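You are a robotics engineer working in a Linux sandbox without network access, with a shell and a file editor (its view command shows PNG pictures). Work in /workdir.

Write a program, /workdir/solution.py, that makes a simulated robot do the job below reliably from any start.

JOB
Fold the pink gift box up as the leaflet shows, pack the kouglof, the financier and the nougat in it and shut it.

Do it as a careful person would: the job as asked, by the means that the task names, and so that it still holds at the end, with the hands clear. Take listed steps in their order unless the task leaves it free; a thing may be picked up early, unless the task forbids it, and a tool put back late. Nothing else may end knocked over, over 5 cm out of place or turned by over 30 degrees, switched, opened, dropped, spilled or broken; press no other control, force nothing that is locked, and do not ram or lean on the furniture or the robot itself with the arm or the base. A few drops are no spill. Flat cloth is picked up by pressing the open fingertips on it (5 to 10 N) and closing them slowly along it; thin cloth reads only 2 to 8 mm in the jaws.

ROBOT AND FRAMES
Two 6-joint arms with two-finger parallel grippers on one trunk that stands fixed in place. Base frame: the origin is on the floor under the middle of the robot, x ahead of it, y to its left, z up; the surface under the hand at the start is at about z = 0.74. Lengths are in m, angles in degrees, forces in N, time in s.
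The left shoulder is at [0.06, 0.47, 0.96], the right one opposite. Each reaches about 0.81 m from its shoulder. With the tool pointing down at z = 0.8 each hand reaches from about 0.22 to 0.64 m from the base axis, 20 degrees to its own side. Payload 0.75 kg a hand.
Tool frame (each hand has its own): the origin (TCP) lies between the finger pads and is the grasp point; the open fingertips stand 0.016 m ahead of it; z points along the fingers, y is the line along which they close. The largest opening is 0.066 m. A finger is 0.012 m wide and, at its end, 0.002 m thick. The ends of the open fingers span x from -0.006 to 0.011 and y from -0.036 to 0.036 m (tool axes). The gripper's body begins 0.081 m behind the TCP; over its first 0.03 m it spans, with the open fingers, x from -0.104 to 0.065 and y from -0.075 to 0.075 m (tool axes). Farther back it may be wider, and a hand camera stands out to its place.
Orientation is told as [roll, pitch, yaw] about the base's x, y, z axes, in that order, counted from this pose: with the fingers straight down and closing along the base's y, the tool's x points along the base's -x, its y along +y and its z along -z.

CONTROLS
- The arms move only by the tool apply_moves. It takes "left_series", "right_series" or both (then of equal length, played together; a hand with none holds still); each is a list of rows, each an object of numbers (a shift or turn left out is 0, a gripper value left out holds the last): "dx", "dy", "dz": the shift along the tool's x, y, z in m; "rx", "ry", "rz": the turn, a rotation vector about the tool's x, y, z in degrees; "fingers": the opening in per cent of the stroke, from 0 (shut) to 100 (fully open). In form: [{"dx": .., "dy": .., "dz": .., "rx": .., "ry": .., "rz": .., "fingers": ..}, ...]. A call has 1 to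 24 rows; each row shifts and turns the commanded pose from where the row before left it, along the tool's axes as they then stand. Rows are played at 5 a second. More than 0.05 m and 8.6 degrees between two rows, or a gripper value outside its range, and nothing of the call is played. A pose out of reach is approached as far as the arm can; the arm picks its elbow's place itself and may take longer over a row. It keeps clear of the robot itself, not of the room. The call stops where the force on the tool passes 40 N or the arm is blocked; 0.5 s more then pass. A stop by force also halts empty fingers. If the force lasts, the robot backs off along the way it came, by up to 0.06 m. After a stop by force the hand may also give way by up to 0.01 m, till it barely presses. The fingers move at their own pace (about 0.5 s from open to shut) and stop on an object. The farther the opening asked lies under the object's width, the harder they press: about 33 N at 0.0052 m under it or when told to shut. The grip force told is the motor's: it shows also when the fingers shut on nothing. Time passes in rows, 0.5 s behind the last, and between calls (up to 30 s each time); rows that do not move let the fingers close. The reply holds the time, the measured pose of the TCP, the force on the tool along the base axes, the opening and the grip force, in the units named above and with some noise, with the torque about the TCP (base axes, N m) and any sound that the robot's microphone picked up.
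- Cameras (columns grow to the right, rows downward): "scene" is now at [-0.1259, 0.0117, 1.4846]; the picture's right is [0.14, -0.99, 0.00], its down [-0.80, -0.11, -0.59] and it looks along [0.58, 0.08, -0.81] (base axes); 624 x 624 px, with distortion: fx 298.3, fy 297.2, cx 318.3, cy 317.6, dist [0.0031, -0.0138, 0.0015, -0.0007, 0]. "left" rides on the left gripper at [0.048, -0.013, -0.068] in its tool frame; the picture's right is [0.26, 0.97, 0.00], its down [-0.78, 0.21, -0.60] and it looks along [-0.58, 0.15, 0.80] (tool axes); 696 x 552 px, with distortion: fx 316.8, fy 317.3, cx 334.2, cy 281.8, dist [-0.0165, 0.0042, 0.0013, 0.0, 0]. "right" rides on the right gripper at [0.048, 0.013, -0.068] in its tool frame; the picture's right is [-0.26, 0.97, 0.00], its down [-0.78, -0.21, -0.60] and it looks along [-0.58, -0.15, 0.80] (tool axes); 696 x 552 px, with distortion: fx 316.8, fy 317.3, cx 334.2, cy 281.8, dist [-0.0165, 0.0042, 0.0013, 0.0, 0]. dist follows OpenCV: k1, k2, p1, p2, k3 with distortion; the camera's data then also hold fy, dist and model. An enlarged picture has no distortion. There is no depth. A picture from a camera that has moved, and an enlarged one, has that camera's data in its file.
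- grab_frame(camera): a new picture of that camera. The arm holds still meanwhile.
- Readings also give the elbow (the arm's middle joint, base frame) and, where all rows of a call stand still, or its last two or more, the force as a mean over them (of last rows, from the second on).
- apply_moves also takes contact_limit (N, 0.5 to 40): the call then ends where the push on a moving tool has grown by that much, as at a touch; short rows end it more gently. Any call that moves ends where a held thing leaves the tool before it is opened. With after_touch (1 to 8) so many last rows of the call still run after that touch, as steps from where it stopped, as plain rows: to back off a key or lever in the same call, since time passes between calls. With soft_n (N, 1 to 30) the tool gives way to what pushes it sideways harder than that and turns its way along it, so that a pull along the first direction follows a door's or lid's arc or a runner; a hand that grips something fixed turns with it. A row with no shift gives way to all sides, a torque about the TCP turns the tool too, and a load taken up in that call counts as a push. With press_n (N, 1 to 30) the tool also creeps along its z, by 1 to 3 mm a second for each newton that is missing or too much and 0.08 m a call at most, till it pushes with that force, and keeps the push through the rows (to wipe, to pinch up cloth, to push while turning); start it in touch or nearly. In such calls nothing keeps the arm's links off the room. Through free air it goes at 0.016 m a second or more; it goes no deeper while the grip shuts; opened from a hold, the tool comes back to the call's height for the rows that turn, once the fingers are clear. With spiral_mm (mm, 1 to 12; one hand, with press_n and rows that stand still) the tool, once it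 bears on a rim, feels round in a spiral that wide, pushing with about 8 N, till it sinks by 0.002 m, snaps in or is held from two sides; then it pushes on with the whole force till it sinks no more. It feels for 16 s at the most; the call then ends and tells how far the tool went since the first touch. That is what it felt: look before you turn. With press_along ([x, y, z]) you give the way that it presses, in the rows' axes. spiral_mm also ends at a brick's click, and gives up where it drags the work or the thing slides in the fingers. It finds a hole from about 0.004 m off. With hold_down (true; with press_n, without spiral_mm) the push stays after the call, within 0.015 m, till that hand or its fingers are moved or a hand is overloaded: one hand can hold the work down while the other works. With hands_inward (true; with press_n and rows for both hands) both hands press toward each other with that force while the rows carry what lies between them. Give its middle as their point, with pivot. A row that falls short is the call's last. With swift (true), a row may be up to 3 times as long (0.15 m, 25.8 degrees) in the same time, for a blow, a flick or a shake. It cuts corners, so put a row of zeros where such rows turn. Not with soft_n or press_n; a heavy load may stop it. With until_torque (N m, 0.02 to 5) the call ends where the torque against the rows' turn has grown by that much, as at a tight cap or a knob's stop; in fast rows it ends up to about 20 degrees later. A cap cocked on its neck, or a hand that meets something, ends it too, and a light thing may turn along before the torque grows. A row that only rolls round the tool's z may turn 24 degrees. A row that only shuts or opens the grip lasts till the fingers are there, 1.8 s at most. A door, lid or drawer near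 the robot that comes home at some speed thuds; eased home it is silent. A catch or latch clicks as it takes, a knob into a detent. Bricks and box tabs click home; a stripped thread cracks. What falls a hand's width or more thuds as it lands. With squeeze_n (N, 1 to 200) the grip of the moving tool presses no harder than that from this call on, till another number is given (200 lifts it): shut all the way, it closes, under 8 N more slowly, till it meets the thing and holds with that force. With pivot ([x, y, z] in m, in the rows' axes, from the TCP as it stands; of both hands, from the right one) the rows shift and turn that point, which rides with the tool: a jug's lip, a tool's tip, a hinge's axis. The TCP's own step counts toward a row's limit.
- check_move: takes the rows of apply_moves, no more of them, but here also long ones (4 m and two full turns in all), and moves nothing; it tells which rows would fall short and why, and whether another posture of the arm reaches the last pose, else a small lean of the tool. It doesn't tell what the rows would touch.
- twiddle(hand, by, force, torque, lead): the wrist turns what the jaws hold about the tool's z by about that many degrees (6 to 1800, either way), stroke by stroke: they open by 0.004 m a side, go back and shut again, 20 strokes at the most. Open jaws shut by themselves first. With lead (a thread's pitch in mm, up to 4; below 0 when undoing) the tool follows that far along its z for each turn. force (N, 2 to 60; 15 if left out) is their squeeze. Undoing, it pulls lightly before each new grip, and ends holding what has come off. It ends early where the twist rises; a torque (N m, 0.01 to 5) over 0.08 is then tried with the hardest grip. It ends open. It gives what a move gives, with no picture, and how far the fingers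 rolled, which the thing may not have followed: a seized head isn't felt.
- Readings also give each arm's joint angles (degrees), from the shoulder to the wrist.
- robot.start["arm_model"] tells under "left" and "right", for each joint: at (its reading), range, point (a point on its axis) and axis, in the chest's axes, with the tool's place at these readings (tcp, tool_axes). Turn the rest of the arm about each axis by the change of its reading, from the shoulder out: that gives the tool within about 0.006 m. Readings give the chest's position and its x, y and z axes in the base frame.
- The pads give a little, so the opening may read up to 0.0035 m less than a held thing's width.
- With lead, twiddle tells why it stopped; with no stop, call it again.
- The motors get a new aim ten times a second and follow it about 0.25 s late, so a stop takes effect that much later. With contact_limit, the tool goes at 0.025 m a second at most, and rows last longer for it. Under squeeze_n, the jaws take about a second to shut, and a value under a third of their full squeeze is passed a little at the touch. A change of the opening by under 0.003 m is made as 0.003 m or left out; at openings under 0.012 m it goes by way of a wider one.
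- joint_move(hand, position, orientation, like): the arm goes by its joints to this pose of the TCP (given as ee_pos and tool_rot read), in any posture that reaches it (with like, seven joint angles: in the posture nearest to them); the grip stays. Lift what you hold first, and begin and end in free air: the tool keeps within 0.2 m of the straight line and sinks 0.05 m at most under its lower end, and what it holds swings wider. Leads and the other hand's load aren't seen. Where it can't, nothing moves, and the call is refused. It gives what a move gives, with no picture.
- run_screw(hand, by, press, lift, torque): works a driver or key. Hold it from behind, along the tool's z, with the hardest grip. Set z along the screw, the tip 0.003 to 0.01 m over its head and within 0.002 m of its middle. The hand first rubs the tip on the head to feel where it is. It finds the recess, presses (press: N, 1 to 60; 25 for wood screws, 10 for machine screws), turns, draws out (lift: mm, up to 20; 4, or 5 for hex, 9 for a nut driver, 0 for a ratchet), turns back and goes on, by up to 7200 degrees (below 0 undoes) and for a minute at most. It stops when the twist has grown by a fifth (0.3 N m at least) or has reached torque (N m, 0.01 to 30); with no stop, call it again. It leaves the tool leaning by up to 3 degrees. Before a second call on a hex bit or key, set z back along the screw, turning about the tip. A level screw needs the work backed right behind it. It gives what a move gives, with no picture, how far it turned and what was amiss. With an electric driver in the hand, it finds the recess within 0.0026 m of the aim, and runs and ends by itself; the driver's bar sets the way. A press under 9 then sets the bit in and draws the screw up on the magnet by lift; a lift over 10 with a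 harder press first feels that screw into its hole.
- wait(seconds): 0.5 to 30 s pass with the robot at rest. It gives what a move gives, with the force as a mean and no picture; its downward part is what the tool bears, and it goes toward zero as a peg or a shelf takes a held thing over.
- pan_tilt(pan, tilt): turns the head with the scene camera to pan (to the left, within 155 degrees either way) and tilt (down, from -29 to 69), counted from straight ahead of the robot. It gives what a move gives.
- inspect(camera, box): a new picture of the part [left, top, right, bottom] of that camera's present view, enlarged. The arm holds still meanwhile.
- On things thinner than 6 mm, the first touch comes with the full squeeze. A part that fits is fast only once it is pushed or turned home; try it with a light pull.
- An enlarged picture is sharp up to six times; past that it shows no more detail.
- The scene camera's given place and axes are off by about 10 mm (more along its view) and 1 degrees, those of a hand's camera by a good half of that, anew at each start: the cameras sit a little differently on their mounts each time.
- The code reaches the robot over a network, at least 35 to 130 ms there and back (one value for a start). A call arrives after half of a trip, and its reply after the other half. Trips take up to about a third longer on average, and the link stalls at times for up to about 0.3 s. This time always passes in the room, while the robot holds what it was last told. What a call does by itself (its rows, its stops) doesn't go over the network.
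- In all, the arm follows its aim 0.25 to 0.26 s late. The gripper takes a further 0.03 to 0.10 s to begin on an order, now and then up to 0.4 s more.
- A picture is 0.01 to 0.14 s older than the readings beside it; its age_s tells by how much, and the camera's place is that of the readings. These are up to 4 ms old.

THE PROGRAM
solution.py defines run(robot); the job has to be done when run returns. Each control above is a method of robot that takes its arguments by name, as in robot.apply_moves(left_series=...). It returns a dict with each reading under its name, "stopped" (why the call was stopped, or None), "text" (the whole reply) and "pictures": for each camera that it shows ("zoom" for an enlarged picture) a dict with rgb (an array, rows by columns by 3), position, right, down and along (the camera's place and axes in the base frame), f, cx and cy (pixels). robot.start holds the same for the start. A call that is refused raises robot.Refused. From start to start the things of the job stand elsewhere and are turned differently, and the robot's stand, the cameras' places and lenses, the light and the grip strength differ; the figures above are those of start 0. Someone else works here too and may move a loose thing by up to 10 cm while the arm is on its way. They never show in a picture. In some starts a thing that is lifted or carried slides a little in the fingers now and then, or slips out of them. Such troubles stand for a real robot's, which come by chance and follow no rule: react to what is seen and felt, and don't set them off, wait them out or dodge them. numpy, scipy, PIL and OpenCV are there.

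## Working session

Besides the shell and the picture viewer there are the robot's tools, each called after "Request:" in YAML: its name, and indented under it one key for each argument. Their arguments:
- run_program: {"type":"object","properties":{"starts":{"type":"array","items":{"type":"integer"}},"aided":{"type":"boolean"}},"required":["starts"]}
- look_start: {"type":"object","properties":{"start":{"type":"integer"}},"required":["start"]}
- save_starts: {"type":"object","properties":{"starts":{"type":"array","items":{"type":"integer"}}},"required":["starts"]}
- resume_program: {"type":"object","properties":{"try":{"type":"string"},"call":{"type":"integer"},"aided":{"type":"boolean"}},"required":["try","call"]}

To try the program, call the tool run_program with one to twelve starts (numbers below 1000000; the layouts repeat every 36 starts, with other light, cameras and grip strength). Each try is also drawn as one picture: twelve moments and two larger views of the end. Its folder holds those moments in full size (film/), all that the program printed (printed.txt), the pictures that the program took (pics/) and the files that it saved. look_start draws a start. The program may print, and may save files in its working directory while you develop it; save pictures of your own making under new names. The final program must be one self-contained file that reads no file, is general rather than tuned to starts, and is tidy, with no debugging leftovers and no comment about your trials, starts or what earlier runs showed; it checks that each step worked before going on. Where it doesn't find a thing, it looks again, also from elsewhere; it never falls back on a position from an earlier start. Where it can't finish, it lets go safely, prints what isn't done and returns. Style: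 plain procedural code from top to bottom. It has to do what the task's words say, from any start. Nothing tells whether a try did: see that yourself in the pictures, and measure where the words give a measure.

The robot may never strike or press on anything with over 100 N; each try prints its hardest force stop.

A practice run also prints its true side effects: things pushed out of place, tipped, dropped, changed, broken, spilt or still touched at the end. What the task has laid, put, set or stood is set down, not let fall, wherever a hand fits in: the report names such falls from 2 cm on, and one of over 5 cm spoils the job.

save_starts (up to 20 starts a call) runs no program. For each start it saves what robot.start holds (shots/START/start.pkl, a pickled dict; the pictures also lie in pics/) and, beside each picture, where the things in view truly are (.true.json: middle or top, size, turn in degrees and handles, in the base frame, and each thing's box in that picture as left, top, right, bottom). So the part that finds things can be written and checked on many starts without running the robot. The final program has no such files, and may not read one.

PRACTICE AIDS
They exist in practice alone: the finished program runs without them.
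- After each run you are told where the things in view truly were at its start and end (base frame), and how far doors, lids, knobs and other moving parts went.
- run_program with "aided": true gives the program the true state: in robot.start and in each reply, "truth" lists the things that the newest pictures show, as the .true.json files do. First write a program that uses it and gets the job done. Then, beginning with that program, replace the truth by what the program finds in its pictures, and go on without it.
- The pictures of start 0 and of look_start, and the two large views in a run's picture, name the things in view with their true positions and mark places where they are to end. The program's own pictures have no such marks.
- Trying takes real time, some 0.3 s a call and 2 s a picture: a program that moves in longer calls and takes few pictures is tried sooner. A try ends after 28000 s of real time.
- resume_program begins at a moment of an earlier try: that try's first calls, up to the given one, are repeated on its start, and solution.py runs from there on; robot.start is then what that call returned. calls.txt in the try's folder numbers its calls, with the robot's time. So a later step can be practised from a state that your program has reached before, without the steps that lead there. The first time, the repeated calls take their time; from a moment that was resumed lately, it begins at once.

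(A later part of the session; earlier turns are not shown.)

```bash
cd /workdir/src; cat e_fold.py
```

```text
# ---------------------------------------------------------------- folding

def level(hand, w, reach):
    """Press both open fingertips down, the outer one on the table; return the elevation and depth at which both bear."""
    def outer_share():
        axis = np.cross(w((1, 0), 90, 0).pose[0] - w((0, 0), 90, 0).pose[0], Z)
        return 1000 * np.array(state.reading[hand + "_moment"]) @ axis / (OPEN / 2)

    arrive(hand, w((reach, 8), 86, OPEN, 1))
    idle, depth = outer_share(), -2
    move(hand, *[w((reach, 0.5), 86, OPEN, 1, (0, -n)) for n in (0, 3, 6, 9, 12, 14, 16, 18)], step=3)
    for elevation in np.arange(86, 91, 0.5):
        move(hand, w((reach, -1.5 - depth), elevation, OPEN, 1, (0, -20)), step=3)
        if outer_share() - idle < -0.4 * force(hand)[2] < -6:
            break
        depth += np.clip((23 - force(hand)[2]) / 4, 0, 2) - (force(hand)[2] > 32)
    return elevation, depth


def scoop(hand, w, hinge, width, top, squeeze=18):
    """Pinch a flat panel between its edge and the card behind its crease, and tip it up."""
    heel = hinge + width + 5 - OPEN
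    span = hinge + width - heel
    elevation, depth = level(hand, w, heel + OPEN)
    move(hand, *[w((heel, 1.5 - depth), elevation, span - 12, -1, (0, -21), span)] * 4, step=2, squeeze_n=squeeze)
    for elevation in np.arange(94, 91 + top, 4):
        move(hand, w((heel, 2 - depth), elevation, span - 14, -1, (0, -21), span - 2), angle=3)
        if gap(hand) < span - 12:
            break
        depth += np.clip((24 - force(hand)[2]) / 8, -1, 1)
    else:
        rest(4)
    held = gap(hand)
    move(hand, w((heel, 2), elevation, held, -1), w((heel, 9), elevation, OPEN, -1, width=held), squeeze_n=200)
    move(hand, w((heel, 30), elevation, OPEN, -1), w((heel, 50), 90, OPEN, -1))


def tip_up(hand, name, frame, hinge, width, top=40):
    """Scoop a flat panel so that its edge stays off the table; `frame` gives the crease's frame."""
    scoop(hand, crease_frame(*frame), hinge, width, top)
    state.box[name] = 20
    look({name: (0, 36)})


def lift_lid():
    """Hook the flap's edge, pinch the lid and swing it up, which sets the back wall well off the table."""
    w, flap = crease_frame("back", 0, 180), state.box["flap"]
    edge = chain_point((157.5, 0), (51.8, flap))

    def hooked(share):
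        elevation = 78 - 25 * share
        tip = chain_point((57.8, 28 * share), (99.7, 20 * share), (51.8, flap + 6 * share))
        return w(tip - polar(edge[1] + 8 * share, elevation), elevation, OPEN, 1, (-2, 0.5))

    def pinched(back, lid, opening, newtons=0, reach=83, tip=0):
        point = chain_point((57.8, back), (reach, lid)) + polar(1.5 * tip, back + lid - 90)
        return w(point, back + lid, opening, tip, polar(newtons, back + lid + 90))

    arrive("left", w((edge[0] + 10, 4), 78, OPEN, 1), 0, 45)
    move("left", w((edge[0] + 8, 0), 78, OPEN, 1), w((edge[0] - 4, 0), 78, OPEN, 1, (-2, 0)), step=4)
    move("left", *[hooked(share) for share in steps(0, 1, 0.05)])
    move("left", pinched(28, 20, OPEN, 2, 113, 1), pinched(28, 20, OPEN, 2, 83, 1), step=8)
    move("left", pinched(28, 20, 3, 0, 83, 1), *[pinched(28, 20, 0)] * 3)
    if gap("left") < 0.8:
        raise Trouble("the lid is not between the fingers")
    move("left", *[pinched(back, lid, 0, newtons, 97) for back, lid, newtons in ((60, 14, 3), (80, 12, 4), (100, 10, 5))],
         step=12, angle=5)
    rest(4)
    move("left", pinched(75, 5, 0, 1, 97), pinched(50, 4, 0, 0, 97), step=20)
    move("left", pinched(50, 4, 50, 0, 97), w(polar(228, 52), 62, 50))
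    state.box.update(back=48, lid=5)
    look({"back": (0, 75), "lid": (-15, 30), "flap": (0, 36)})


def overfold_back():
    """Push the back wall over from behind, just under the lid."""
    w = crease_frame("back", 0, 180)
    entry = min(44, state.box["back"] + 0.7 * state.box["lid"] - 4)

    def behind(radius, angle, elevation, newtons):
        return w(polar(radius, angle) + polar(3.5, angle - 90), elevation, 45, -1, polar(newtons, angle + 90))

    travel("left", w(polar(232, entry + 4), 64, 45, -1))
    move("left", w(polar(232, entry), 64, 45, -1), behind(190, entry, 63, 0), behind(175, 65, 58, 1), behind(150, 85, 58, 2),
         behind(100, 92, 58, 3), step=20)
    move("left", behind(47, 95, 58, 5), step=10)
    move("left", *[behind(46, a, 58 + (a - 95) * 0.1, 5 + (a - 95) * 0.14) for a in steps(95, 147, 4)], step=5)
    insist("left")
    rest(11)
    move("left", behind(50, 120, 60, 3), behind(50, 95, 58, 0), behind(55, 75, 55, 0), step=10)
    move("left", backed(here("left"), 130))
    state.box.update({"back": 86, "lid": -24, "flap": 14, "left back ear": -21, "right back ear": -21})
    look({"back": (30, 100), "lid": (-45, 15), "flap": (-10, 36)})


def fold_front():
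    """Hook the front wall's edge with the outer finger and fold the wall over."""
    start = state.box["front"]

    def plan(offset, side):
        w = crease_frame("front", offset, 0, side)

        def hooked(angle):
            depth = np.interp(angle, (20, 50), (start, 15))
            tip = polar(57.3, angle) - polar(depth, 78) if angle < 78 else polar(57.3 - depth, angle)
            return w(tip + polar(1.5, angle - 90), np.interp(angle, (90, 145), (78, 66)),
                     np.interp(angle, (50, 90), (OPEN, 40)), 1,
                     polar(np.interp(angle, (20, 45, 90, 147), (3, 4, 6, 9)), max(angle, 55) + 90))

        entry = [w((66, 5), 78, OPEN, 1), w((64, 0), 78, OPEN, 1, (0, -1)), w((52, 0), 78, OPEN, 1, (-2, 0))]
        return (entry if start < 40 else [hooked(start - 20)] * 3) + [hooked(angle) for angle in steps(start, 147, 4)]

    keys = plan(*easiest("left", lambda *how: plan(*how)[::4], (55, 45, 35), (-8, 0, -16, 8, -24), ignore=["front"]))
    arrive("left", keys[0], 0, 70)
    move("left", *keys[1:3], step=3)
    move("left", *keys[3:], step=5)
    insist("left")
    rest(11)
    move("left", *[key(*k.pose, k.opening) for k in keys[-2:-18:-3]])
    move("left", backed(here("left"), 40))
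    state.box.update({"front": 87, "left front ear": -14, "right front ear": -14})
    look({"front": (0, 100)})


def fold_ear(hand, wall):
    """Poke an ear round into the box with the shut fingertips."""
    name, out, front = hand + " " + wall + " ear", -HANDS[hand], 1 if wall == "front" else -1
    start = state.box[name]

    def behind(angle, how, clear=0, newtons=0):
        axes, shift = placements({**state.box, name: angle})[name]
        azimuth, swerve, tilt, camera = how
        azimuth = front * (swerve * angle / 140 - azimuth)
        return key(shift + axes @ vec(out * 141, -front * 72, -4 - clear),
                   stance(azimuth if out > 0 else 180 - azimuth, tilt, camera), 0, axes[:, 2] * newtons)

    how = easiest(hand, lambda *how: [behind(start, how, 17)] + [behind(angle, how) for angle in (50, 100, 140)],
                  (10, -5, 25), (25, 0, 50), (30, 38, 46, 20), range(0, 360, 45), ignore=[name])
    arrive(hand, behind(start, how, 17), 60, 0)
    move(hand, *[behind(a, how, 0, np.interp(a, (0, 140), (1, 3))) for a in steps(start, 140, 8)], step=6)
    rest(9)
    move(hand, *[behind(a, how) for a in steps(140, 85, 12)], behind(80, how, 8))
    move(hand, backed(here(hand), 60))
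    state.box[name] = 85
    look({name: (-30, 105)})


def side_frame(hand, plan, spins=(0,)):
    """The frame across a side wall's crease in which the hand has most room for plan(frame)."""
    def frame(camera, lean, spin):
        return crease_frame(hand + " outer", -4 - lean / 3, camera, -lean * np.sign(camera), spin)

    strip = [hand + part for part in (" outer", " top", " inner", " front ear", " back ear")]
    return frame(*easiest(hand, lambda *how: plan(frame(*how)), (90, -90), (8, 0, 16, 24, -8), spins, ignore=strip))


def raise_side(hand):
    """Hook the side strip's end with the outer finger and bend the strip up."""
    edge = chain_point((65, 0), (55.8, state.box[hand + " inner"]))[0]

    def plan(w):
        return [w((edge + 9, 4), 66, OPEN, 1), w((edge + 7, 0), 66, OPEN, 1), w((edge - 9, 0), 66, OPEN, 1, (-2, 0))] + [
            w(polar(radius, angle), 66 - angle / 6, np.interp(angle, (35, 80), (OPEN, 45)), 1, polar(3, max(angle, 50) + 90))
            for radius, angle in ((104, 8), (95, 20), (85, 35), (76, 50), (72, 65), (72, 80), (72, 91))]

    w = side_frame(hand, plan)
    keys = plan(w)
    arrive(hand, keys[0], 0, 60)
    move(hand, *keys[1:], step=6)
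    rest(5)
    move(hand, w(polar(72, 70), 53, 45, 1), w(polar(80, 42), 55, 45, 1), step=10)
    move(hand, backed(here(hand), 70))
    state.box.update({hand + " outer": 38, hand + " top": 1, hand + " inner": 38})
    look({hand + " outer": (0, 60), hand + " inner": (0, 70)})


def square_walls(hand):
    """Press on both ears' edges and draw them together, which pulls the front and back walls upright."""
    def plan(azimuth, tilt, camera):
        axes = stance(azimuth, tilt, camera)
        return [key(at(-HANDS[hand] * 106.5, 0, z), axes, opening, -Z * newtons) for z, opening, newtons in
                ((68, 64, 0), (56, 64, 0), (54, 64, 10), (52, 54, 12), (49, 44, 12), (45, 32, 12), (42, 24, 12))]

    keys = plan(*easiest(hand, plan, (0, 180), (0, 8, 16), (0, 180), ignore=[hand + " front ear", hand + " back ear"]))
    arrive(hand, keys[0], 0, 50)
    move(hand, *[k for k in keys[1:] for _ in range(2)], step=3)
    rest(3)
    move(hand, backed(here(hand), 0, 25), backed(here(hand), 0, 75), step=15)
    state.box.update(front=89, back=87)
    look({"front": (70, 100), "back": (70, 100)})


def crease_top(hand):
    """Stand a side wall up, and fold its narrow top down with the ends of the shut fingers."""
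    def plan(w):
        def pressed(top, elevation, newtons, heading):
            return w(vec(0, 58.1) + polar(6.9, 90 + top) + polar(1.6, elevation), elevation, 0, 0, polar(newtons, heading))

        return [w((76, 30), 46, 0),
                *[w(polar(70.5, a) - polar(6.25, 136), 46, 0, 0, polar(2.5, a + 90)) for a in (34, 55, 75, 92)],
                *[pressed(*how) for how in ((0, 46, 10, 220), (15, 46, 22, 222), (35, 55, 25, 232), (60, 72, 25, 250),
                                            (88, 88, 26, 262))]]

    w = side_frame(hand, plan, (90, -90, 60, -60))
    keys = plan(w)
    arrive(hand, keys[0], 50, 0)
    move(hand, *keys[1:5], step=6)
    for k in keys[5:]:
        move(hand, k, k, step=3, angle=3)
    insist(hand, 4)
    rest(6)
    move(hand, w((-5, 62), 88, 0), w((10, 100), 80, 0), step=10)
    state.box.update({hand + " outer": 55, hand + " top": 50})
    look({hand + " outer": (20, 85), hand + " top": (0, 80)})


def roll_over(hand):
    """Roll a side wall's inner half over the ears and squeeze it until its tab is over the slot."""
    def plan(w):
        def rolled(angle, reach, elevation):
            tip = vec(-6, 59) + polar(reach, angle) + polar(1.5, angle - 90)
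            return w(tip, elevation, (1 - tip[0]) / sin(elevation), -1, polar(3, angle + 90) - (4, 0))

        return [w((62, 30), 42, OPEN, 1), *[w(polar(48, a), 42, OPEN, 1, polar(2.5, a + 90)) for a in (48, 68)],
                w((1, 46), 46, 60, 1, (-4, 0)),
                *[rolled(*how) for how in ((180, 28, 55), (200, 28, 60), (220, 30, 68), (235, 34, 79), (245, 42, 88))],
                w((1.5, 9), 90, 28, 1, (-2, 0))]

    w = side_frame(hand, plan)
    keys = plan(w)
    arrive(hand, keys[0], 50, 0)
    move(hand, *keys[1:], step=5, angle=4)
    move(hand, *[w((1.5, 9), 90, opening, 1, (0, 1)) for opening in (20, 14, 10) for _ in range(3)],
         *[w((-3.5, 9), 90, 0)] * 4, squeeze_n=20)
    move(hand, w((-3.5, 9), 90, 14), w((-3.5, 9), 90, 26), w((-3.5, 80), 90, 26), squeeze_n=200)
    state.box.update({hand + " outer": 90, hand + " top": 75, hand + " inner": 105})


def click_home(hand):
    """Press on a side wall's top until its tab is in the slot."""
    def plan(w):
        return [w((-6, 72), 86, 0), w((-6, 62), 86, 0), *[w((-6, 58), 86, 0, 0, (0, -n)) for n in (8, 16, 22, 22)]]

    w = side_frame(hand, plan, (90, -90, 60, -60))
    keys = plan(w)
    arrive(hand, keys[0], 30, 0)
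    move(hand, *keys[1:], step=3)
    move(hand, keys[1], w((0, 100), 80, 0), step=12)
    state.box.update({hand + " top": 88, hand + " inner": 92})
    look({hand + " outer": (40, 100)})


LID_PARTS = ("lid", "flap", "left wing", "right wing")


def wing_frame(hand, slant, sign):
    """A function that gives waypoints at a wing's crease, for a hand that slants from that crease by `slant`.

    It takes the front fingertip's place (outward, forward), the angle by which the jaws are turned
    forward about the crease, and the opening.
    """
    out = -HANDS[hand]
    axes, shift = placements(state.box)["lid"]
    origin, outward, upward, ahead = shift + axes @ vec(out * 97.3, 168, CARD / 2), out * axes[:, 0], axes[:, 1], axes[:, 2]

    def waypoint(place, angle, opening, push=(0, 0)):
        along_jaws, across = outward * cos(angle) + ahead * sin(angle), ahead * cos(angle) - outward * sin(angle)
        return key(origin + outward * place[0] + ahead * place[1] - across * opening / 2,
                   tool_axes(along_jaws * sin(slant) + upward * cos(slant), sign * across), opening,
                   outward * push[0] + ahead * push[1])

    return waypoint


def bend_wing(hand):
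    """Take a wing of the lid loosely between the fingers and turn it forward, as far as the arm reaches."""
    start = state.box[hand + " wing"]

    def plan(top, *how):
        w = wing_frame(hand, *how)

        def straddled(angle, opening):
            return w(polar(16, angle) + polar(opening / 2, angle + 90), angle, opening)

        return [straddled(start, 44), *[straddled(angle, 8) for angle in (start, *steps(start, top, 12))],
                straddled(0.7 * top, 8), straddled(0.57 * top, 30)]

    how = easiest(hand, plan, (92, 80), (45, 35, 60), (1, -1), ignore=[hand + " wing"])
    keys = plan(*how)
    arrive(hand, keys[0], 60, 0)
    move(hand, *keys[1:-2], step=8)
    rest(2)
    move(hand, *keys[-2:], backed(keys[-1], 60))
    state.box[hand + " wing"] = 0.6 * (how[0] - 17)
    look({hand + " wing": (0, 80)})


def pinch_wing(hand):
    """Roll a bent wing over onto the lid and pinch it there, so that it stays folded."""
    start = state.box[hand + " wing"]

    def plan(*how):
        w = wing_frame(hand, *how)

        def rolled(angle, reach):
            tip = polar(reach, angle) + polar(1.5, angle - 90) + (4, 0)
            return w(tip, 0, tip[1] + 2.5, polar(3, angle + 90) * (1, 0))

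        return [w((58, 10), 0, 14), w((38, 12), 0, 14.5), rolled(start, 33),
                *[rolled(angle, 35) for angle in steps(start, 160, 15)], w((-32, 1), 0, 2)]

    keys = plan(*easiest(hand, plan, (60, 50, 70, 40), (1, -1), ignore=[hand + " wing", "lid"]))
    arrive(hand, keys[0], 40, 0)
    move(hand, *keys[1:6], step=6)
    move(hand, *keys[6:], step=6, squeeze_n=12)
    rest(8)
    move(hand, *[key(*k.pose, k.opening) for k in keys[-2:-8:-1]], backed(keys[-7], 70), squeeze_n=200)
    state.box[hand + " wing"] = 100
    look({hand + " wing": (0, 125)})


def bend_flap(hand):
    """Take the lid's flap loosely between the fingers and turn it forward."""
    lid, start = state.box["back"] + state.box["lid"], state.box["flap"]

    def plan(offset, camera, side):
        w = crease_frame("back", offset, camera, side)

        def straddled(leaning, angle, opening):
            return w(vec(0, 57.8) + chain_point((99.7, leaning), (16, angle)), leaning + angle, opening)

        return [straddled(lid, start, 44), straddled(lid, start, 8),
                *[straddled(np.interp(angle, (start, 75), (lid, 42)), angle, 8) for angle in steps(start, 108, 12)],
                straddled(55, 72, 8), straddled(62, 58, 30)]

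    keys = plan(*easiest(hand, plan, (10, -20, -50), (180, 0), (0, 15, -15), ignore=LID_PARTS))
    arrive(hand, keys[0], 60, 0)
    move(hand, *keys[1:6], step=8)
    move(hand, *keys[6:-2], step=8)
    rest(2)
    move(hand, *keys[-2:], backed(keys[-1], 60))
    state.box.update(lid=-25, flap=47)
    look({"lid": (-50, 10), "flap": (0, 80)})
```

```bash
cd /workdir/src; cat f_pack.py g_job.py dbg.py
```

```text
# ---------------------------------------------------------------- carrying, packing and shutting

PLACES = {"financier": (-53, 11), "kouglof": (-2, 13), "nougat": (51, 15)}
LIKENESS = {"financier": 0.8, "kouglof": 0.6, "nougat": 0.84}


def grip(hand, newtons):
    """Shut the fingers gently until they hold what is between them."""
    state.arms[hand].opening = 0
    move(hand, *[here(hand)] * 4, squeeze_n=newtons)


def carry(goal):
    """Pinch the front wall and slide the box to a new place."""
    clear_hands()
    look()
    way = route(goal)

    def plan(u, tilt, camera):
        pinch = key(at(u, -51.5 - 32 * cos(state.box["front"]), 32), stance(180, tilt, camera), 0)
        return [backed(pinch, 0, 55)] + [carried(pinch, place(), stop) for stop in way[::2]]

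    keys = plan(*easiest("left", plan, (-40, 40), (0, 15), (180, 0), ignore=["front"], moving=True))[1:]
    arrive("left", key(*keys[0].pose, 34), 0, 55)
    grip("left", 12)
    if gap("left") < 0.8:
        raise Trouble("the front wall is not between the fingers")
    move("left", *keys[1:], keys[-1], step=12, angle=4)
    state.box.update(zip(("x", "y", "yaw"), goal))
    move("left", *[key(*keys[-1].pose, 24)] * 2, key(keys[-1].pose[0] + Z * 70, keys[-1].pose[1], 24), squeeze_n=200)
    clear_hands()
    look()


def inside_box(foot):
    """Whether a cake's foot is on the box's floor."""
    u, v, _ = (foot - at(0, 0, 0)) @ turn(Z, state.box["yaw"])
    return abs(u) < 95 and abs(v) < 48


def find_cake(name):
    """Look for a cake with the head camera: where it was last seen, on the dish, and then all around."""
    centre = state.dish.mean(0)
    last = state.cakes[name].foot if name in state.cakes else centre
    around = [(vec(x, y, 0), 120) for x in (340, 540) for y in (-300, -100, 100, 300)]
    for near, reach in ((last, 110), (centre, 130), (at(0, 0, 0), 120), *around):
        near = vec(*near[:2], DISH_TOP)
        view = close_up(rectangle(near, 2 * reach, 2 * reach, 0), 40)
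        cake = match_cake(view, name, match_cake(view, name, near, reach).foot, 8)
        if cake.quality > LIKENESS[name]:
            state.cakes[name] = cake
            return cake
    raise Trouble("the %s is not in sight" % name)


def cake_points(name):
    cake, (length, width, height) = state.cakes[name], CAKES[name]
    points = np.concatenate([filled(cake.foot + Z * z, length, width, cake.yaw, 6) for z in (height / 2, height)])
    return points[np.hypot(*(points - cake.foot).T[:2]) < (24 if name == "kouglof" else 40)]


def cake_key(foot, azimuth, tilt, flip, opening):
    """The waypoint at which the fingers are around a cake that stands on `foot`."""
    shaft = direction(azimuth, tilt)
    return key(foot + Z * (4 + TIP_HALF_WIDTH * sin(tilt)) - 7 * shaft * (1, 1, 0),
               tool_axes(shaft, flip * direction(azimuth + 90, 90)), opening)


def plan_cake(name):
    """The waypoints at the cake and at its place in the box that leave the hand most room."""
    cake, width, cloud = state.cakes[name], CAKES[name][1], box_points()
    others = np.concatenate([cake_points(other) for other in state.cakes if other != name] + [np.zeros((0, 3))])

    def best(point, azimuths, tilt, flip, openings):
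        keys = [cake_key(point, azimuth, tilt, flip, min(OPEN, width + more)) for azimuth in azimuths for more in openings]
        costs = [strain("right", [k, backed(k, 0, 35), backed(k, 0, 70)], cloud, 12)
                 + 8 * max(0, 5 - distance_to_hand(k, others)) ** 2 - k.opening for k in keys]
        return min(costs), keys[int(np.argmin(costs))]

    grips = cake.yaw + np.arange(0, 360, {"financier": 180, "kouglof": 30, "nougat": 90}[name])
    options = [(a + b + tilt / 2, taken, given) for tilt in range(6, 39, 4) for flip in (1, -1)
               for a, taken in [best(cake.foot, grips, tilt, flip, (20, 14, 9))]
               for b, given in [best(at(*PLACES[name], CARD + 1), state.box["yaw"] + vec(-90, -80, -100, -70), tilt, flip, (7,))]]
    return min(options, key=lambda option: option[0])[1:]


def hover_over(name):
    """Bring the right hand over a cake, going by its own camera; return the waypoints for taking and for giving."""
    for _ in range(3):
        taken, given = plan_cake(name)
        travel("right", backed(key(*taken.pose, OPEN), 0, 50))
        settle("right")
        view, planned = photograph("right"), state.cakes[name]
        for other, known in state.cakes.items():
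            near = match_cake(view, other, known.foot, 14)
            far = match_cake(view, other, match_cake(view, other, known.foot, 110).foot, 8)
            cake = near if near.quality > far.quality - 0.1 else far
            if cake.quality > LIKENESS[other] - 0.12 * (cake is near):
                state.cakes[other] = cake
        if state.cakes[name] is planned:
            raise Trouble("the %s is not under the hand" % name)
        if np.linalg.norm(state.cakes[name].foot - planned.foot) < 15:
            return plan_cake(name)
    raise Trouble("the %s does not keep its place" % name)


def pack(name):
    """Take a cake and set it down in the box."""
    hand, width = "right", CAKES[name][1]
    taken, given = hover_over(name)
    travel(hand, backed(taken, 0, 35))
    settle(hand)
    move(hand, taken, step=12)
    settle(hand)
    move(hand, *[key(*taken.pose, width + 8)] * 2)
    grip(hand, 2.5)
    if gap(hand) < width - 8:
        raise Trouble("the %s is not between the fingers" % name)
    state.carrying = True
    move(hand, backed(here(hand), 0, 45), step=12)
    travel(hand, backed(key(*given.pose, 0), 0, 76))
    settle(hand)
    move(hand, backed(key(*given.pose, 0), 0, 8), step=12)
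    settle(hand)
    move(hand, key(*given.pose), step=4)
    state.carrying = False
    move(hand, given, given, given, backed(given, 0, 76), step=15, squeeze_n=200)
    state.cakes[name].foot = at(*PLACES[name], CARD + 1)


def hold_wall():
    """Press the box on the table at the top of its right wall, clear of the lid's way."""
    if state.holds.get("right") == "wall":
        return
    clear_hands()
    look()
    point = at(100, -15, 61)
    how = easiest("right", lambda *how: [key(point + Z * 5, stance(*how), 0)], (0, -15), (50, 56, 44), (0, 180),
                  folds={"lid": 20}, ignore=["right top", "right outer", "right inner", "right wing"])
    press("right", touching(point, stance(*how)), 20)
    state.holds["right"] = "wall"
    look()


def shut_lid():
    """Bring the lid down by its flap, which the front fingertip steers in behind the front wall."""
    lid, flap = state.box["back"] + state.box["lid"] - 90, state.box["flap"]

    def plan(offset, side, camera):
        w = crease_frame("back", offset, 180, side, camera)

        def on_flap(lid, flap, elevation, newtons=0, clear=0):
            point = vec(0, 57.8) + chain_point((99.7, 90 + lid), (36, flap)) + polar(1.5 + clear, lid + flap)
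            return w(point, elevation, 60, -1, polar(newtons, 265 + lid))

        def on_lid(lid, reach, newtons):
            return w(vec(0, 57.8) + polar(reach, 90 + lid) + polar(1.5, lid), 92, 60, 1, (0, -newtons))

        way = ((0, flap + 12, 80, 2), (15, 88, 82, 5), (30, 106, 85, 6), (45, 117, 88, 7))
        return [on_flap(lid, flap, 80, 0, 6), *[on_flap(*how) for how in way if how[0] > lid],
                on_flap(55, 122, 92, 8), on_flap(60, 121, 95, 8), on_flap(65, 117, 97, 8),
                on_lid(74, 44, 7), on_lid(82, 48, 8), on_lid(89, 49, 8)]

    keys = plan(*easiest("left", plan, (50, 40, 30), (8, 0, 16), (180, 0), ignore=[*LID_PARTS, "front"]))
    arrive("left", keys[0], 50, 0)
    move("left", *keys[1:-5], step=6)
    move("left", *keys[-5:-2], step=4)
    move("right", backed(here("right"), 20, 6), backed(here("right"), 60, 20), step=8)
    state.holds.clear()
    move("left", *keys[-2:], keys[-1], step=4)
    move("left", backed(here("left"), 0, 40), step=10)
    state.box.update(lid=88, flap=92)
    clear_hands()
    look({"lid": (0, 93)})


def press_lid():
    """Press the lid home at its front edge."""
    def touch(*how):
        return touching(at(0, -38, 60), stance(*how))

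    press("left", touch(*easiest("left", lambda *how: [backed(touch(*how), 0, 3)], (180,), (8, 16), (180, 0, 90))), 10)
    rest(3)
    clear_hands()
    look({"lid": (0, 93)})


# ---------------------------------------------------------------- the job

def withdraw():
    """After a mishap: let go of whatever the fingers pinch, and back both hands out."""
    state.carrying = False
    for hand in sorted(HANDS, key=lambda hand: hand in state.holds):
        start = here(hand)
        if hand in state.holds or start.pose[0][2] > TABLE + 230:
            continue
        start.opening = max(start.opening, min(OPEN, gap(hand) + 10) if gap(hand) > 0.8 else 0)
        for way_out in (backed(start, 70, 15), backed(start, 30, 60), backed(start, 50)):
            try:
                move(hand, start, start, way_out, step=10, squeeze_n=200)
                break
            except Trouble:
                start = here(hand)
    clear_hands()


def achieve(what, done, step, hinges=None, tries=3):
    """Repeat a step until its result shows.  `hinges` gives the ranges of those that a mishap may leave anywhere."""
    for _ in range(tries):
        if done():
            return
        try:
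            step()
        except Trouble as trouble:
            print("While %s: %s." % (what, trouble))
            withdraw()
            look(hinges)
    if not done():
        raise Trouble(what + " did not work")


def bent(name, angle):
    return lambda: state.box[name] > angle


def get_ready():
    """Calibrate both hands and survey the table."""
    calibrate("left")
    survey_table()
    state.front_edge = min(c[:, 0].min() for c in corners(state.box))
    if np.hypot(*(at(150, 0, 0) - shoulder("right"))[:2]) > 660 or at(150, 0, 0)[0] < 240:
        goal = station(vec(310, 180, state.box["yaw"]), (1, 1, 50))
        achieve("drawing the blank nearer", lambda: np.hypot(*(goal - place())[:2]) < 30, lambda: slide(goal, {"left": [(0, 35)]}))
    calibrate("right")


def raise_back():
    def hold_floor():
        hold("right", 85, -20, 25, (-15, 0, -30), (46, 40), (-90,))

    def tip_flap():
        hold_floor()
        tip_up("left", "flap", ("back", -20, 180), 157.5, 51.8)

    def lift():
        achieve("tipping the flap up", bent("flap", 11), tip_flap, {"flap": (0, 36)}, 5)
        hold_floor()
        lift_lid()

    def overfold():
        hold_floor()
        overfold_back()

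    goal = station(vec(np.clip(state.leaflet - 295, 275, 320), 205, -62), (2, 1, 15))
    hinges = {"back": (0, 100), "lid": (-45, 30), "flap": (-10, 36)}
    achieve("sliding the blank", lambda: spread_of(goal - place()) < 35,
            lambda: slide(goal, {"right": [(150, 0), (125, 75), (85, -20), (70, 130)], "left": [(-60, 60), (-85, 0), (-60, 130)]}))
    achieve("lifting the lid", bent("back", 28), lift, hinges)
    achieve("folding the back wall", bent("back", 76), overfold, hinges)


def raise_front():
    def hold_floor():
        hold("right", 135, 5, 27, (-15, 0, -30), (30, 36, 42, 47), (-90,))

    def fold():
        hold_floor()
        fold_front()

    goal = station(vec(390, 160, -105), (4, 1, 4))
    achieve("sliding the box", lambda: spread_of(goal - place()) < 35,
            lambda: slide(goal, {"right": [(150, 0), (135, -20), (85, -20)], "left": [(-85, 0), (-30, -5)]}))
    for name, frame, *how in (("right inner", ("right outer", -28, -90, 16), 65, 55.8),
                              ("left inner", ("left outer", -28, -90, 16), 65, 55.8),
                              ("front", ("front", -95, 180, 16), 0, 57.3, 36)):
        achieve("tipping the %s wall up" % name, bent(name, 11), lambda: tip_up("left", name, frame, *how), {name: (0, 36)}, 5)
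    achieve("folding the front wall", bent("front", 76), fold, {"front": (0, 100)})


def raise_strip(hand):
    """Turn both ears of one side in and bend that side's strip up."""
    def held(step, *how):
        if hand == "right":
            hold("left", -30, 0, 25, (-90, 180, -135), (8, 14, 20), (0,))
        else:
            hold("right", 30, 0, 25, (0, -45, -90), (8, 14, 20, 26), (180, 0, -90, 90))
        step(hand, *how)

    for wall in ("front", "back"):
        name = "%s %s ear" % (hand, wall)
        achieve("folding the " + name, bent(name, 66), lambda: held(fold_ear, wall), {name: (-30, 105)})
    achieve("raising the %s side" % hand, bent(hand + " outer", 22), lambda: held(raise_side),
            {hand + " outer": (0, 60), hand + " inner": (0, 70)})


def hold_beside(hand):
    """Hold the box so that this hand can work at its side wall."""
    if hand == "right":
        hold("left", -65, -10, 22, (-135, -90, 180), (14, 8, 20), (0, 45, 90, -45))
    else:
        hold("right", 50, -5, 22, (0, -25, -45), (8, 14, 20), (90, 180, -90))


def lock_side(hand):
    """Roll a side wall over the ears until its tab clicks into the floor."""
    def lock():
        if min(state.box["front"], state.box["back"]) < 86:
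            clear_hands()
            square_walls(hand)
        hold_beside(hand)
        crease_top(hand)
        roll_over(hand)
        click_home(hand)

    clicks = state.clicks
    achieve("locking the %s wall" % hand, lambda: state.clicks > clicks and state.box[hand + " outer"] > 82, lock,
            {hand + " outer": (20, 100), hand + " top": (0, 100), hand + " inner": (20, 120)})


def fold_wing(hand):
    def fold():
        if hand == "right":
            hold("left", -20, -8, 22, (-135, 180, -90), (8, 14, 0), (180, 90, 0, -90))
        else:
            hold_beside(hand)
        if state.box[hand + " wing"] < 25:
            bend_wing(hand)
        pinch_wing(hand)

    achieve("folding the %s wing" % hand, bent(hand + " wing", 84), fold, {hand + " wing": (0, 125)})


def bring(wish, weights=(2, 1, 12), brink=65):
    """Carry the box as near to a wished place as there is room."""
    goal = station(vec(max(wish[0], state.front_edge + brink), *wish[1:]), weights, brink)
    achieve("moving the box", lambda: spread_of(goal - place()) < 15, lambda: carry(goal))


def pack_cakes():
    def packed():
        clear_hands()
        return all([inside_box(find_cake(name).foot) for name in CAKES])

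    def pack_the_rest():
        for name in CAKES:
            if not inside_box(state.cakes[name].foot):
                pack(name)

    state.cakes, obstacles, state.obstacles = {}, state.obstacles, state.fixtures
    achieve("packing the cakes", packed, pack_the_rest, tries=6)
    state.obstacles = obstacles


def shut_box():
    def shut():
        hold_wall()
        achieve("bending the flap", bent("flap", 36), lambda: (hold_wall(), bend_flap("left")), hinges)
        hold_wall()
        shut_lid()

    hinges = {"lid": (-50, 93), "flap": (0, 100)}
    achieve("shutting the lid", bent("lid", 80), shut, hinges)
    press_lid()


def run(robot):
    try:
        begin(robot)
        get_ready()
        raise_back()
        raise_front()
        raise_strip("right")
        bring((330, 110, -81))
        lock_side("right")
        bring((330, 110, -97))
        raise_strip("left")
        lock_side("left")
        fold_wing("left")
        fold_wing("right")
        bring((315, 50, -42), (1.5, 1.5, 1.5), 35)
        pack_cakes()
        bring((335, 110, -85))
        shut_box()
    except Trouble as trouble:
        print("The job is not done: %s." % trouble)
        withdraw()


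# ---- development aids
import pickle, base64, zlib, time, traceback, inspect as _inspect
np.set_printoptions(linewidth=200, suppress=True, precision=1)
D = SimpleNamespace(n=0, log=[], views=[], truth={}, last=[], t0=time.time(), shown={}, off=None, stack=[], trace=set(), cheat=False, lines=[], part=0, dry=False, tb=None)
def say(*a): D.lines.append('%4d %s' % (D.n, ' '.join(map(str, a))))
_print = print
def print(*a): say('PRINT', *a); _print('#%d' % D.n, *a)
_call = call
def call(name, **arguments):
    r = _call(name, **arguments); D.n += 1
    if r.get('pictures'):
        D.last = r.get('truth', [])
        for t in D.last: D.truth[t['name'].replace('pink gift box ', '')] = t
    if name == 'apply_moves':
        D.log.append((D.n, list(D.stack), [k[:-7] for k in arguments if k.endswith('_series')], {h: (a.command, a.aim, a.push, a.way.copy(), a.sag.copy(), a.offset.copy(), a.opening) for h, a in state.arms.items()},
                      {k: v for k, v in r.items() if k not in ('pictures', 'truth', 'text')}))
    for l in r['text'].split('\n'):
        if 'heard' in l: say('   ', l[:120])
    if r.get('stopped'): say('    STOP', r['stopped'][:160])
    return r
_as_view = as_view
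def as_view(picture, camera):
    p = {**picture, 'rgb': cv2.imencode('.jpg', picture['rgb'][..., ::-1], [cv2.IMWRITE_JPEG_QUALITY, 96, cv2.IMWRITE_JPEG_SAMPLING_FACTOR, cv2.IMWRITE_JPEG_SAMPLING_FACTOR_444])[1]}
    D.views.append((D.n, camera, p, {k: x for k, x in state.reading.items() if k not in ('pictures', 'truth', 'text')}, dict(getattr(state, 'box', {})), D.last, dict(state.mounts), {h: a.offset for h, a in state.arms.items()}))
    return _as_view(picture, camera)
def dump():
    pickle.dump((D.log, D.views), open('log%02d.pkl' % D.part, 'wb')); D.part += 1; D.log, D.views = [], []
    open('trace.txt', 'w').write('\n'.join(D.lines) + '\n')
def mark(name):
    s = {k: v for k, v in vars(state).items() if k not in ('robot', 'reading', 'shots')}
    if 'overview' in s: s['overview'] = SimpleNamespace(**{**vars(s['overview']), 'rgb': np.zeros((624, 1, 1), 'u1'), 'colours': None})
    open('mark_%s.txt' % name, 'w').write(base64.b64encode(zlib.compress(pickle.dumps((D.n, s, D.off, name)))).decode())
    say('MARK', name, 'call', D.n, 'clock', state.reading.get('clock'), 'real %.0f' % (time.time() - D.t0))
def restore(robot):
    D.n, s, D.off, name = pickle.loads(zlib.decompress(base64.b64decode(RESUME)))
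    vars(state).update(s); state.robot = robot; state.shots = []; state.reading = robot.start
    if 'left_ee_pos' not in robot.start: call('wait', seconds=0.5)
    return name
NAMES = {'front wall': 'front', 'back wall': 'back', 'tuck flap': 'flap'}
for _s in ('left', 'right'): NAMES.update({_s + ' outer wall': _s + ' outer', _s + ' wall top': _s + ' top', _s + ' inner wall': _s + ' inner', _s + ' lid wing': _s + ' wing'})
def truth_box(last=None, box=None):
    b = dict(box if box is not None else state.box); last = D.last if last is None else last
    for t in last:
        n = t['name'].replace('pink gift box ', '')
        if n == 'pink gift box': b['x'], b['y'], b['yaw'], b['tilt'] = t['centre'][0] * 1000, t['centre'][1] * 1000, t['yaw'], t['tilt']
        if 'now' in t and NAMES.get(n, n) in PANELS: b[NAMES.get(n, n)] = t['now']
    return b
def abbr(h): return ''.join(w[0] for w in h.split()) if ' ' in h else h
def short(b):
    ch = [h for h in HINGES if abs(D.shown.get(h, 0) - b[h]) > 2.5]; D.shown.update({h: b[h] for h in ch})
    return '(%.0f %.0f %.0f%s) ' % (b['x'], b['y'], b['yaw'], ' tilt %s' % b['tilt'] if b.get('tilt') else '') + ' '.join('%s %.0f' % (abbr(h), b[h]) for h in ch)
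def tips():
    B = turn(Z, state.box['yaw']); out = []
    for h, a in state.arms.items():
        if a.aim[0][2] < TABLE + 230:
            p = actual(h)[0]; f = lambda v: '%.0f %.0f %.0f' % tuple(B.T @ v)
            out.append('%s[%s e %s F %s g%.0f]' % (h[0], f(p - at(0, 0, 0)), f(p - a.aim[0]), f(force(h)), gap(h)))
    return ' '.join(out)
def peek(tag):
    if D.truth: close_up(np.vstack(corners(state.box)), 40); D.tb = truth_box(box=D.tb)
    say('   ', tag, short(D.tb) if D.truth else '', tips())
_look = look
def look(loose=None):
    _look(loose); b = state.box
    if not D.truth: return say('    look', short(b), 'q %.2f' % state.support)
    t = D.tb = truth_box(box=D.tb)
    if D.off is None: D.off = place() - place(t)
    e = place() - place(t) - D.off
    bad = [h for h in HINGES if abs(b[h] - t[h]) > (5 if h in (loose or ()) else 9)]
    if loose or bad or spread_of(e) > 7 or state.support < 0.7:
        say('    look', short(t), '| q %.2f' % state.support, 'E %s' % e if spread_of(e) > 7 else '', *['%s %.0f!%.0f' % (abbr(h), b[h], t[h]) for h in bad])
    if D.cheat:
        b.update({h: t[h] for h in bad if abs(b[h] - t[h]) > 10})
        if spread_of(e) > 18: b.update(zip(('x', 'y', 'yaw'), place(t) + D.off))
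MN = ['q1', 'q2', 'q3', 'q4', 'q5', 'q6', 'plat', 'table', 'things', 'other', 'box']
def note(hand, what, keys, cloud, tips, limit):
    m = np.min([margins(hand, k, cloud, tips) for k in keys], axis=0)
    bad = ' '.join('%s %.0f' % (n, v) for n, v in zip(MN, m) if v < limit)
    if bad: say('    plan', hand[0], what, '|', bad)
_easiest = easiest
def easiest(hand, plan, *choices, **o):
    best = _easiest(hand, plan, *choices, **o); keys = plan(*best); cloud = box_points(o.get('folds'), o.get('ignore', ()))
    note(hand, str(best).replace(' ', ''), keys[:2] if o.get('moving') else keys, cloud, 22, 5)
    if o.get('moving'): note(hand, 'moving', keys[2:], None, 22, 5)
    return best
_play = play
def play(paths, **o):
    caller = _inspect.stack(0)[1].function
    if caller == 'travel':
        for h, rows in paths.items(): note(h, 'travel', rows, box_points(), 0, -1)
    _play(paths, **o)
    if caller == 'move' and D.stack and D.stack[-1] in D.trace and _inspect.stack(0)[2].function == D.stack[-1]: peek('L%d' % (_inspect.stack(0)[2].lineno - globals()['_' + D.stack[-1]].__code__.co_firstlineno))
_rest = rest
def rest(seconds): _rest(seconds); D.dry or peek('peak')
def wrapped(name):
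    f = globals()['_' + name] = globals()[name]
    def g(*a, **k):
        D.dry or D.stack or mark('c%d' % D.n) or D.lines.pop()
        say('  ' * len(D.stack) + name, *[np.round(x) if isinstance(x, np.ndarray) else x for x in a[:3] if isinstance(x, (str, int, np.ndarray))]); D.stack.append(name)
        try: return f(*a, **k)
        finally: D.stack.pop()
    globals()[name] = g
for _n in 'calibrate slide carry tip_up lift_lid overfold_back fold_front fold_ear raise_side square_walls crease_top roll_over click_home bend_wing pinch_wing bend_flap pack shut_lid press_lid withdraw'.split(): wrapped(_n)
_press = press
def press(hand, *a): _press(hand, *a); say('    pressed', tips())
_grip = grip
def grip(hand, n): _grip(hand, n); say('    grip', tips())
_find_cake = find_cake
def find_cake(name):
    c = _find_cake(name); t = D.truth.get(name)
    say('    cake', name, 'q %.2f' % c.quality, np.round(c.foot[:2]), c.yaw, t and (t['centre'], t['yaw'], t['tilt'])); return c
STAGES = [l.strip() for l in SOURCE_RUN.split('\n')]
def run(robot):
    try:
        first = 0
        if RESUME: restore(robot); first = state.stage
        for i in range(first, min(len(STAGES), LAST)):
            state.stage, state.robot = i, robot
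            if i: say('==', i, STAGES[i]); D.dry or (mark('s%d' % i), dump())
            exec(STAGES[i], globals(), {'robot': robot})
        print('END', state.reading.get('clock'), 'real %.0f' % (time.time() - D.t0))
    except Trouble as trouble:
        print('NOT DONE stage', state.stage, trouble); D.dry or withdraw()
    except Exception:
        print(traceback.format_exc()[-700:])
    finally: D.dry or (mark('end'), dump())
LAST = 99
```

```bash
cd /workdir/runs; for s in 3 16; do echo == $s; cat 070_start$s/trace.txt | cut -c1-220 | head -90; done
```

```text
== 3
   2 == 1 get_ready()
   2 MARK s1 call 2 clock 4.4 real 4
   2 calibrate left
  24 calibrate right
  45 == 2 raise_back()
  45 MARK s2 call 45 clock 86.2 real 100
  45 slide [320. 205. -62.]
  50     pressed r[153 0 4 e 3 -1 -1 F 2 -3 25 g0]
  60     pressed l[-62 56 5 e -2 -4 1 F -1 1 21 g0] r[153 0 4 e 3 -0 -1 F 0 -1 22 g0]
  76     pressed r[87 -23 4 e 2 -3 0 F 6 -4 24 g0]
  77 tip_up left flap
 101     peak (319 210 -67) flap 42 l[-22 229 21 e -2 7 8 F 0 5 26 g49] r[87 -23 4 e 1 -3 -0 F 4 -3 27 g0]
 104     look (318 210 -66) flap 20 | q 0.86 
 104 lift_lid
 111     L15 (318 210 -66)  l[-2 225 10 e -2 4 1 F 3 7 1 g66] r[87 -23 4 e 1 -3 -0 F 3 -2 27 g0]
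 113     L16 (316 210 -65) back 31 lid 16 flap 32 l[-5 148 149 e -5 9 -1 F 4 8 0 g66] r[86 -23 4 e 1 -4 -0 F 3 -3 26 g0]
 115     L17 (316 210 -65) lid 13 flap 22 l[-5 150 118 e -5 16 7 F 2 13 6 g66] r[86 -23 4 e 1 -4 -0 F 4 -3 27 g0]
 117     L18 (313 210 -64) back 25 lid 17 flap 10 l[-9 175 94 e -9 17 3 F -3 4 5 g2] r[86 -24 4 e 0 -4 -0 F 5 -3 28 g0]
 119     L21 (314 210 -64) back 96 lid 14 flap 2 l[-2 7 153 e -2 -2 4 F 2 2 4 g2] r[86 -24 4 e 0 -4 -0 F 2 -0 25 g0]
 121     peak (314 210 -64)  l[-2 6 153 e -2 -2 4 F 2 1 4 g2] r[86 -24 4 e 0 -4 -0 F 4 -2 25 g0]
 123     L24 (316 210 -65) back 47 lid 4 l[-5 151 124 e -5 6 -0 F -5 -2 0 g2] r[86 -23 4 e 0 -4 -0 F 2 -2 26 g0]
 125     L25 (316 210 -65) flap 9 l[-1 194 179 e -1 2 -2 F -4 -5 -1 g50] r[86 -23 4 e 0 -4 -0 F 2 -3 26 g0]
 126     look (316 210 -65)  | q 0.85 
 126 overfold_back
 130     STOP stopped in row 11 (left hand): the force on the tool passed its limit at 42 N (the readings are from after the stop); the commanded pose is now the measured one
 130 PRINT While folding the back wall: a move was stopped: stopped in row 11 (left hand): the force on the tool passed its limit at 42 N (the readings are from after the stop); the commanded pose is now the measured one
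 130 withdraw
 138     look (272 189 -54) back 52 lid 28 | q 0.39 E [24.3 11.1 -8.7] back -1!52 lid -3!28
 145     pressed r[87 -22 4 e 2 -3 0 F 1 -3 26 g0]
 146 overfold_back
 149     STOP stopped in row 6 (left hand): the force on the tool passed its limit at 46 N (the readings are from after the stop); the commanded pose is now the measured one
 149 PRINT While folding the back wall: a move was stopped: stopped in row 6 (left hand): the force on the tool passed its limit at 46 N (the readings are from after the stop); the commanded pose is now the measured one.
 149 withdraw
 155     look (261 184 -51) lid 32 | q 0.94 
 163     pressed r[86 -23 4 e 2 -3 0 F 3 -2 28 g0]
 164 overfold_back
 167     STOP stopped in row 6 (left hand): the force on the tool passed its limit at 48 N (the readings are from after the stop); the commanded pose is now the measured one
 167 PRINT While folding the back wall: a move was stopped: stopped in row 6 (left hand): the force on the tool passed its limit at 48 N (the readings are from after the stop); the commanded pose is now the measured one.
 167 withdraw
 173     look (245 176 -44)  | q 0.95 
 173 PRINT NOT DONE stage 2 folding the back wall did not work
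 173 withdraw
 173 MARK end call 173 clock 284.6 real 405
== 16
   2 == 1 get_ready()
   2 MARK s1 call 2 clock 4.6 real 4
   2 calibrate left
  26 slide [310. 250. -91.]
  34     pressed l[-0 31 4 e -1 -4 1 F -2 -1 24 g0]
  40 calibrate right
  61 == 2 raise_back()
  61 MARK s2 call 61 clock 105.2 real 130
  61 slide [320. 215. -62.]
  66     pressed r[152 -1 3 e 2 -1 -1 F 4 -2 26 g0]
  71     pressed l[-62 54 3 e -2 -6 0 F -4 -2 24 g0] r[152 -0 3 e 2 -1 -1 F 4 -1 26 g0]
  90     pressed r[88 -26 4 e 3 -6 -1 F -2 -0 20 g0]
  91 tip_up left flap
 109     look (321 221 -64) flap 3 | q 0.90 
 109 tip_up left flap
 133     peak (321 221 -63) flap 46 l[-23 229 20 e -3 6 7 F -1 1 28 g49] r[88 -26 4 e 3 -6 -1 F -0 0 20 g0]
 136     look (321 221 -63) flap 23 | q 0.89 
 136 lift_lid
 143     L15 (321 221 -63)  l[0 220 8 e 0 -0 -0 F 2 5 -1 g66] r[88 -26 4 e 3 -6 -1 F 0 -0 21 g0]
 145     L16 (318 221 -62) back 34 lid 14 flap 34 l[-2 141 150 e -2 6 0 F 2 7 1 g66] r[88 -26 4 e 3 -7 -1 F 0 -2 22 g0]
 147     L17 (317 221 -62) back 31 lid 10 flap 24 l[-2 148 119 e -2 13 7 F 2 13 6 g66] r[88 -26 4 e 3 -7 -1 F 2 -3 23 g0]
 149     L18 (316 220 -61) back 28 lid 13 flap 11 l[-5 173 95 e -5 15 5 F -2 4 3 g2] r[88 -27 4 e 3 -7 -1 F 2 -3 23 g0]
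 151     L21 (315 220 -61) back 99 lid 10 flap 4 l[2 4 153 e 2 -4 3 F 1 1 6 g2] r[88 -27 4 e 3 -8 -1 F -0 -1 22 g0]
 153     peak (315 220 -61)  l[2 4 153 e 2 -4 3 F 1 1 6 g2] r[88 -27 4 e 3 -8 -1 F 1 -2 22 g0]
 155     L24 (318 220 -62) back 50 lid 1 l[-1 149 123 e -1 4 -1 F -3 -2 0 g2] r[88 -26 4 e 3 -7 -1 F 2 -3 23 g0]
 157     L25 (318 220 -62) flap 12 l[2 190 180 e 2 -2 -1 F -3 -3 -2 g50] r[88 -26 4 e 3 -7 -1 F 1 -1 22 g0]
 158     look (318 220 -62)  | q 0.91 
 158 overfold_back
 166     peak (318 220 -62) back 153 lid -47 lbe -51 rbe -51 l[3 26 17 e 3 -3 5 F 1 6 17 g46] r[88 -26 4 e 3 -7 -1 F 1 -3 22 g0]
 169     look (318 220 -62) back 88 lid -23 rbe -27 | q 0.94  lbe -26!-51
 169 == 3 raise_front()
 169 MARK s3 call 169 clock 266.9 real 397
 169 slide [ 390.  240. -105.]
 174     look (318 221 -62) lbe -27 | q 0.90  lbe -51!-27
 181     pressed r[151 -6 4 e 1 -6 -1 F -1 2 19 g0]
 191     pressed l[-35 -6 4 e -5 -1 -0 F -6 -1 27 g0] r[151 -6 4 e 1 -6 -1 F -0 3 17 g0]
 205 tip_up left right inner
 207 PRINT While tipping the right inner wall up: the box has been moved.
 207 withdraw
 210     look (399 240 -103) back 82 | q 0.90 
 210 tip_up left right inner
 233     look (406 248 -104) ri 4 | q 0.87 
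 233 tip_up left right inner
 259     peak (414 243 -106) ri 46 l[196 -26 23 e 6 2 7 F 0 -7 27 g52]
 262     look (420 252 -105) ri 22 | q 0.86 
 262 tip_up left left inner
 288     peak (439 253 -103) li 43 l[-198 -20 24 e -9 9 4 F 1 -9 22 g51]
 291     look (440 252 -104) li 21 | q 0.92 
 291 tip_up left front
 313     peak (444 253 -103) front 38 l[-97 -68 22 e -2 2 4 F 2 -10 21 g54]
 316     look (448 252 -104) front 18 | q 0.93 
 325     pressed r[139 5 3 e 4 -1 -0 F -4 1 20 g0]
 326 fold_front
 336     peak (453 249 -106) front 145 lfe -20 rfe -20 l[57 5 37 e 2 3 4 F -1 -8 8 g40] r[140 6 3 e 5 0 -0 F -2 -0 23 g0]
 339     look (453 249 -106) front 86 lfe -8 rfe -8 | q 0.82 
 339 == 4 raise_strip("right")
 339 MARK s4 call 339 clock 506.3 real 719
 349     pressed l[-31 -5 3 e -1 -5 0 F -0 -4 26 g0]
 350 fold_ear right front
 350     plan r (25,0,46,270) | q2 1 box -4
 358     peak (453 249 -106) front 70 rfe 163 l[-32 -4 3 e -1 -5 0 F 0 -5 30 g0] r[77 -39 20 e -5 -14 -4 F 6 1 3 g0]
 361     look (453 249 -106) rfe 97 | q 0.73  front 87!70
 361 fold_ear right back
 361     plan r (-5,0,46,225) | q2 -9
 362 PRINT While folding the right back ear: the right arm does not reach [505. 104. 755.].
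 362 withdraw
 368     look (453 249 -106)  | q 0.89 
 376     pressed l[-31 -5 3 e -1 -5 0 F 0 -5 28 g0]
 377 fold_ear right back
 377     plan r (-5,0,46,225) | q2 -9
 378 PRINT While folding the right back ear: the right arm does not reach [506. 104. 755.].
 378 withdraw
 384     look (453 249 -106)  | q 0.89 
 392     pressed l[-31 -4 3 e -0 -4 0 F -4 -3 25 g0]
 393 fold_ear right back
 393     plan r (-5,0,46,225) | q2 -9
 394 PRINT While folding the right back ear: the right arm does not reach [505. 105. 755.].
 394 withdraw
 400     look (453 249 -106)  | q 0.90 
 400 PRINT NOT DONE stage 4 folding the right back ear did not work
 400 withdraw
 400 MARK end call 400 clock 625.1 real 876
```

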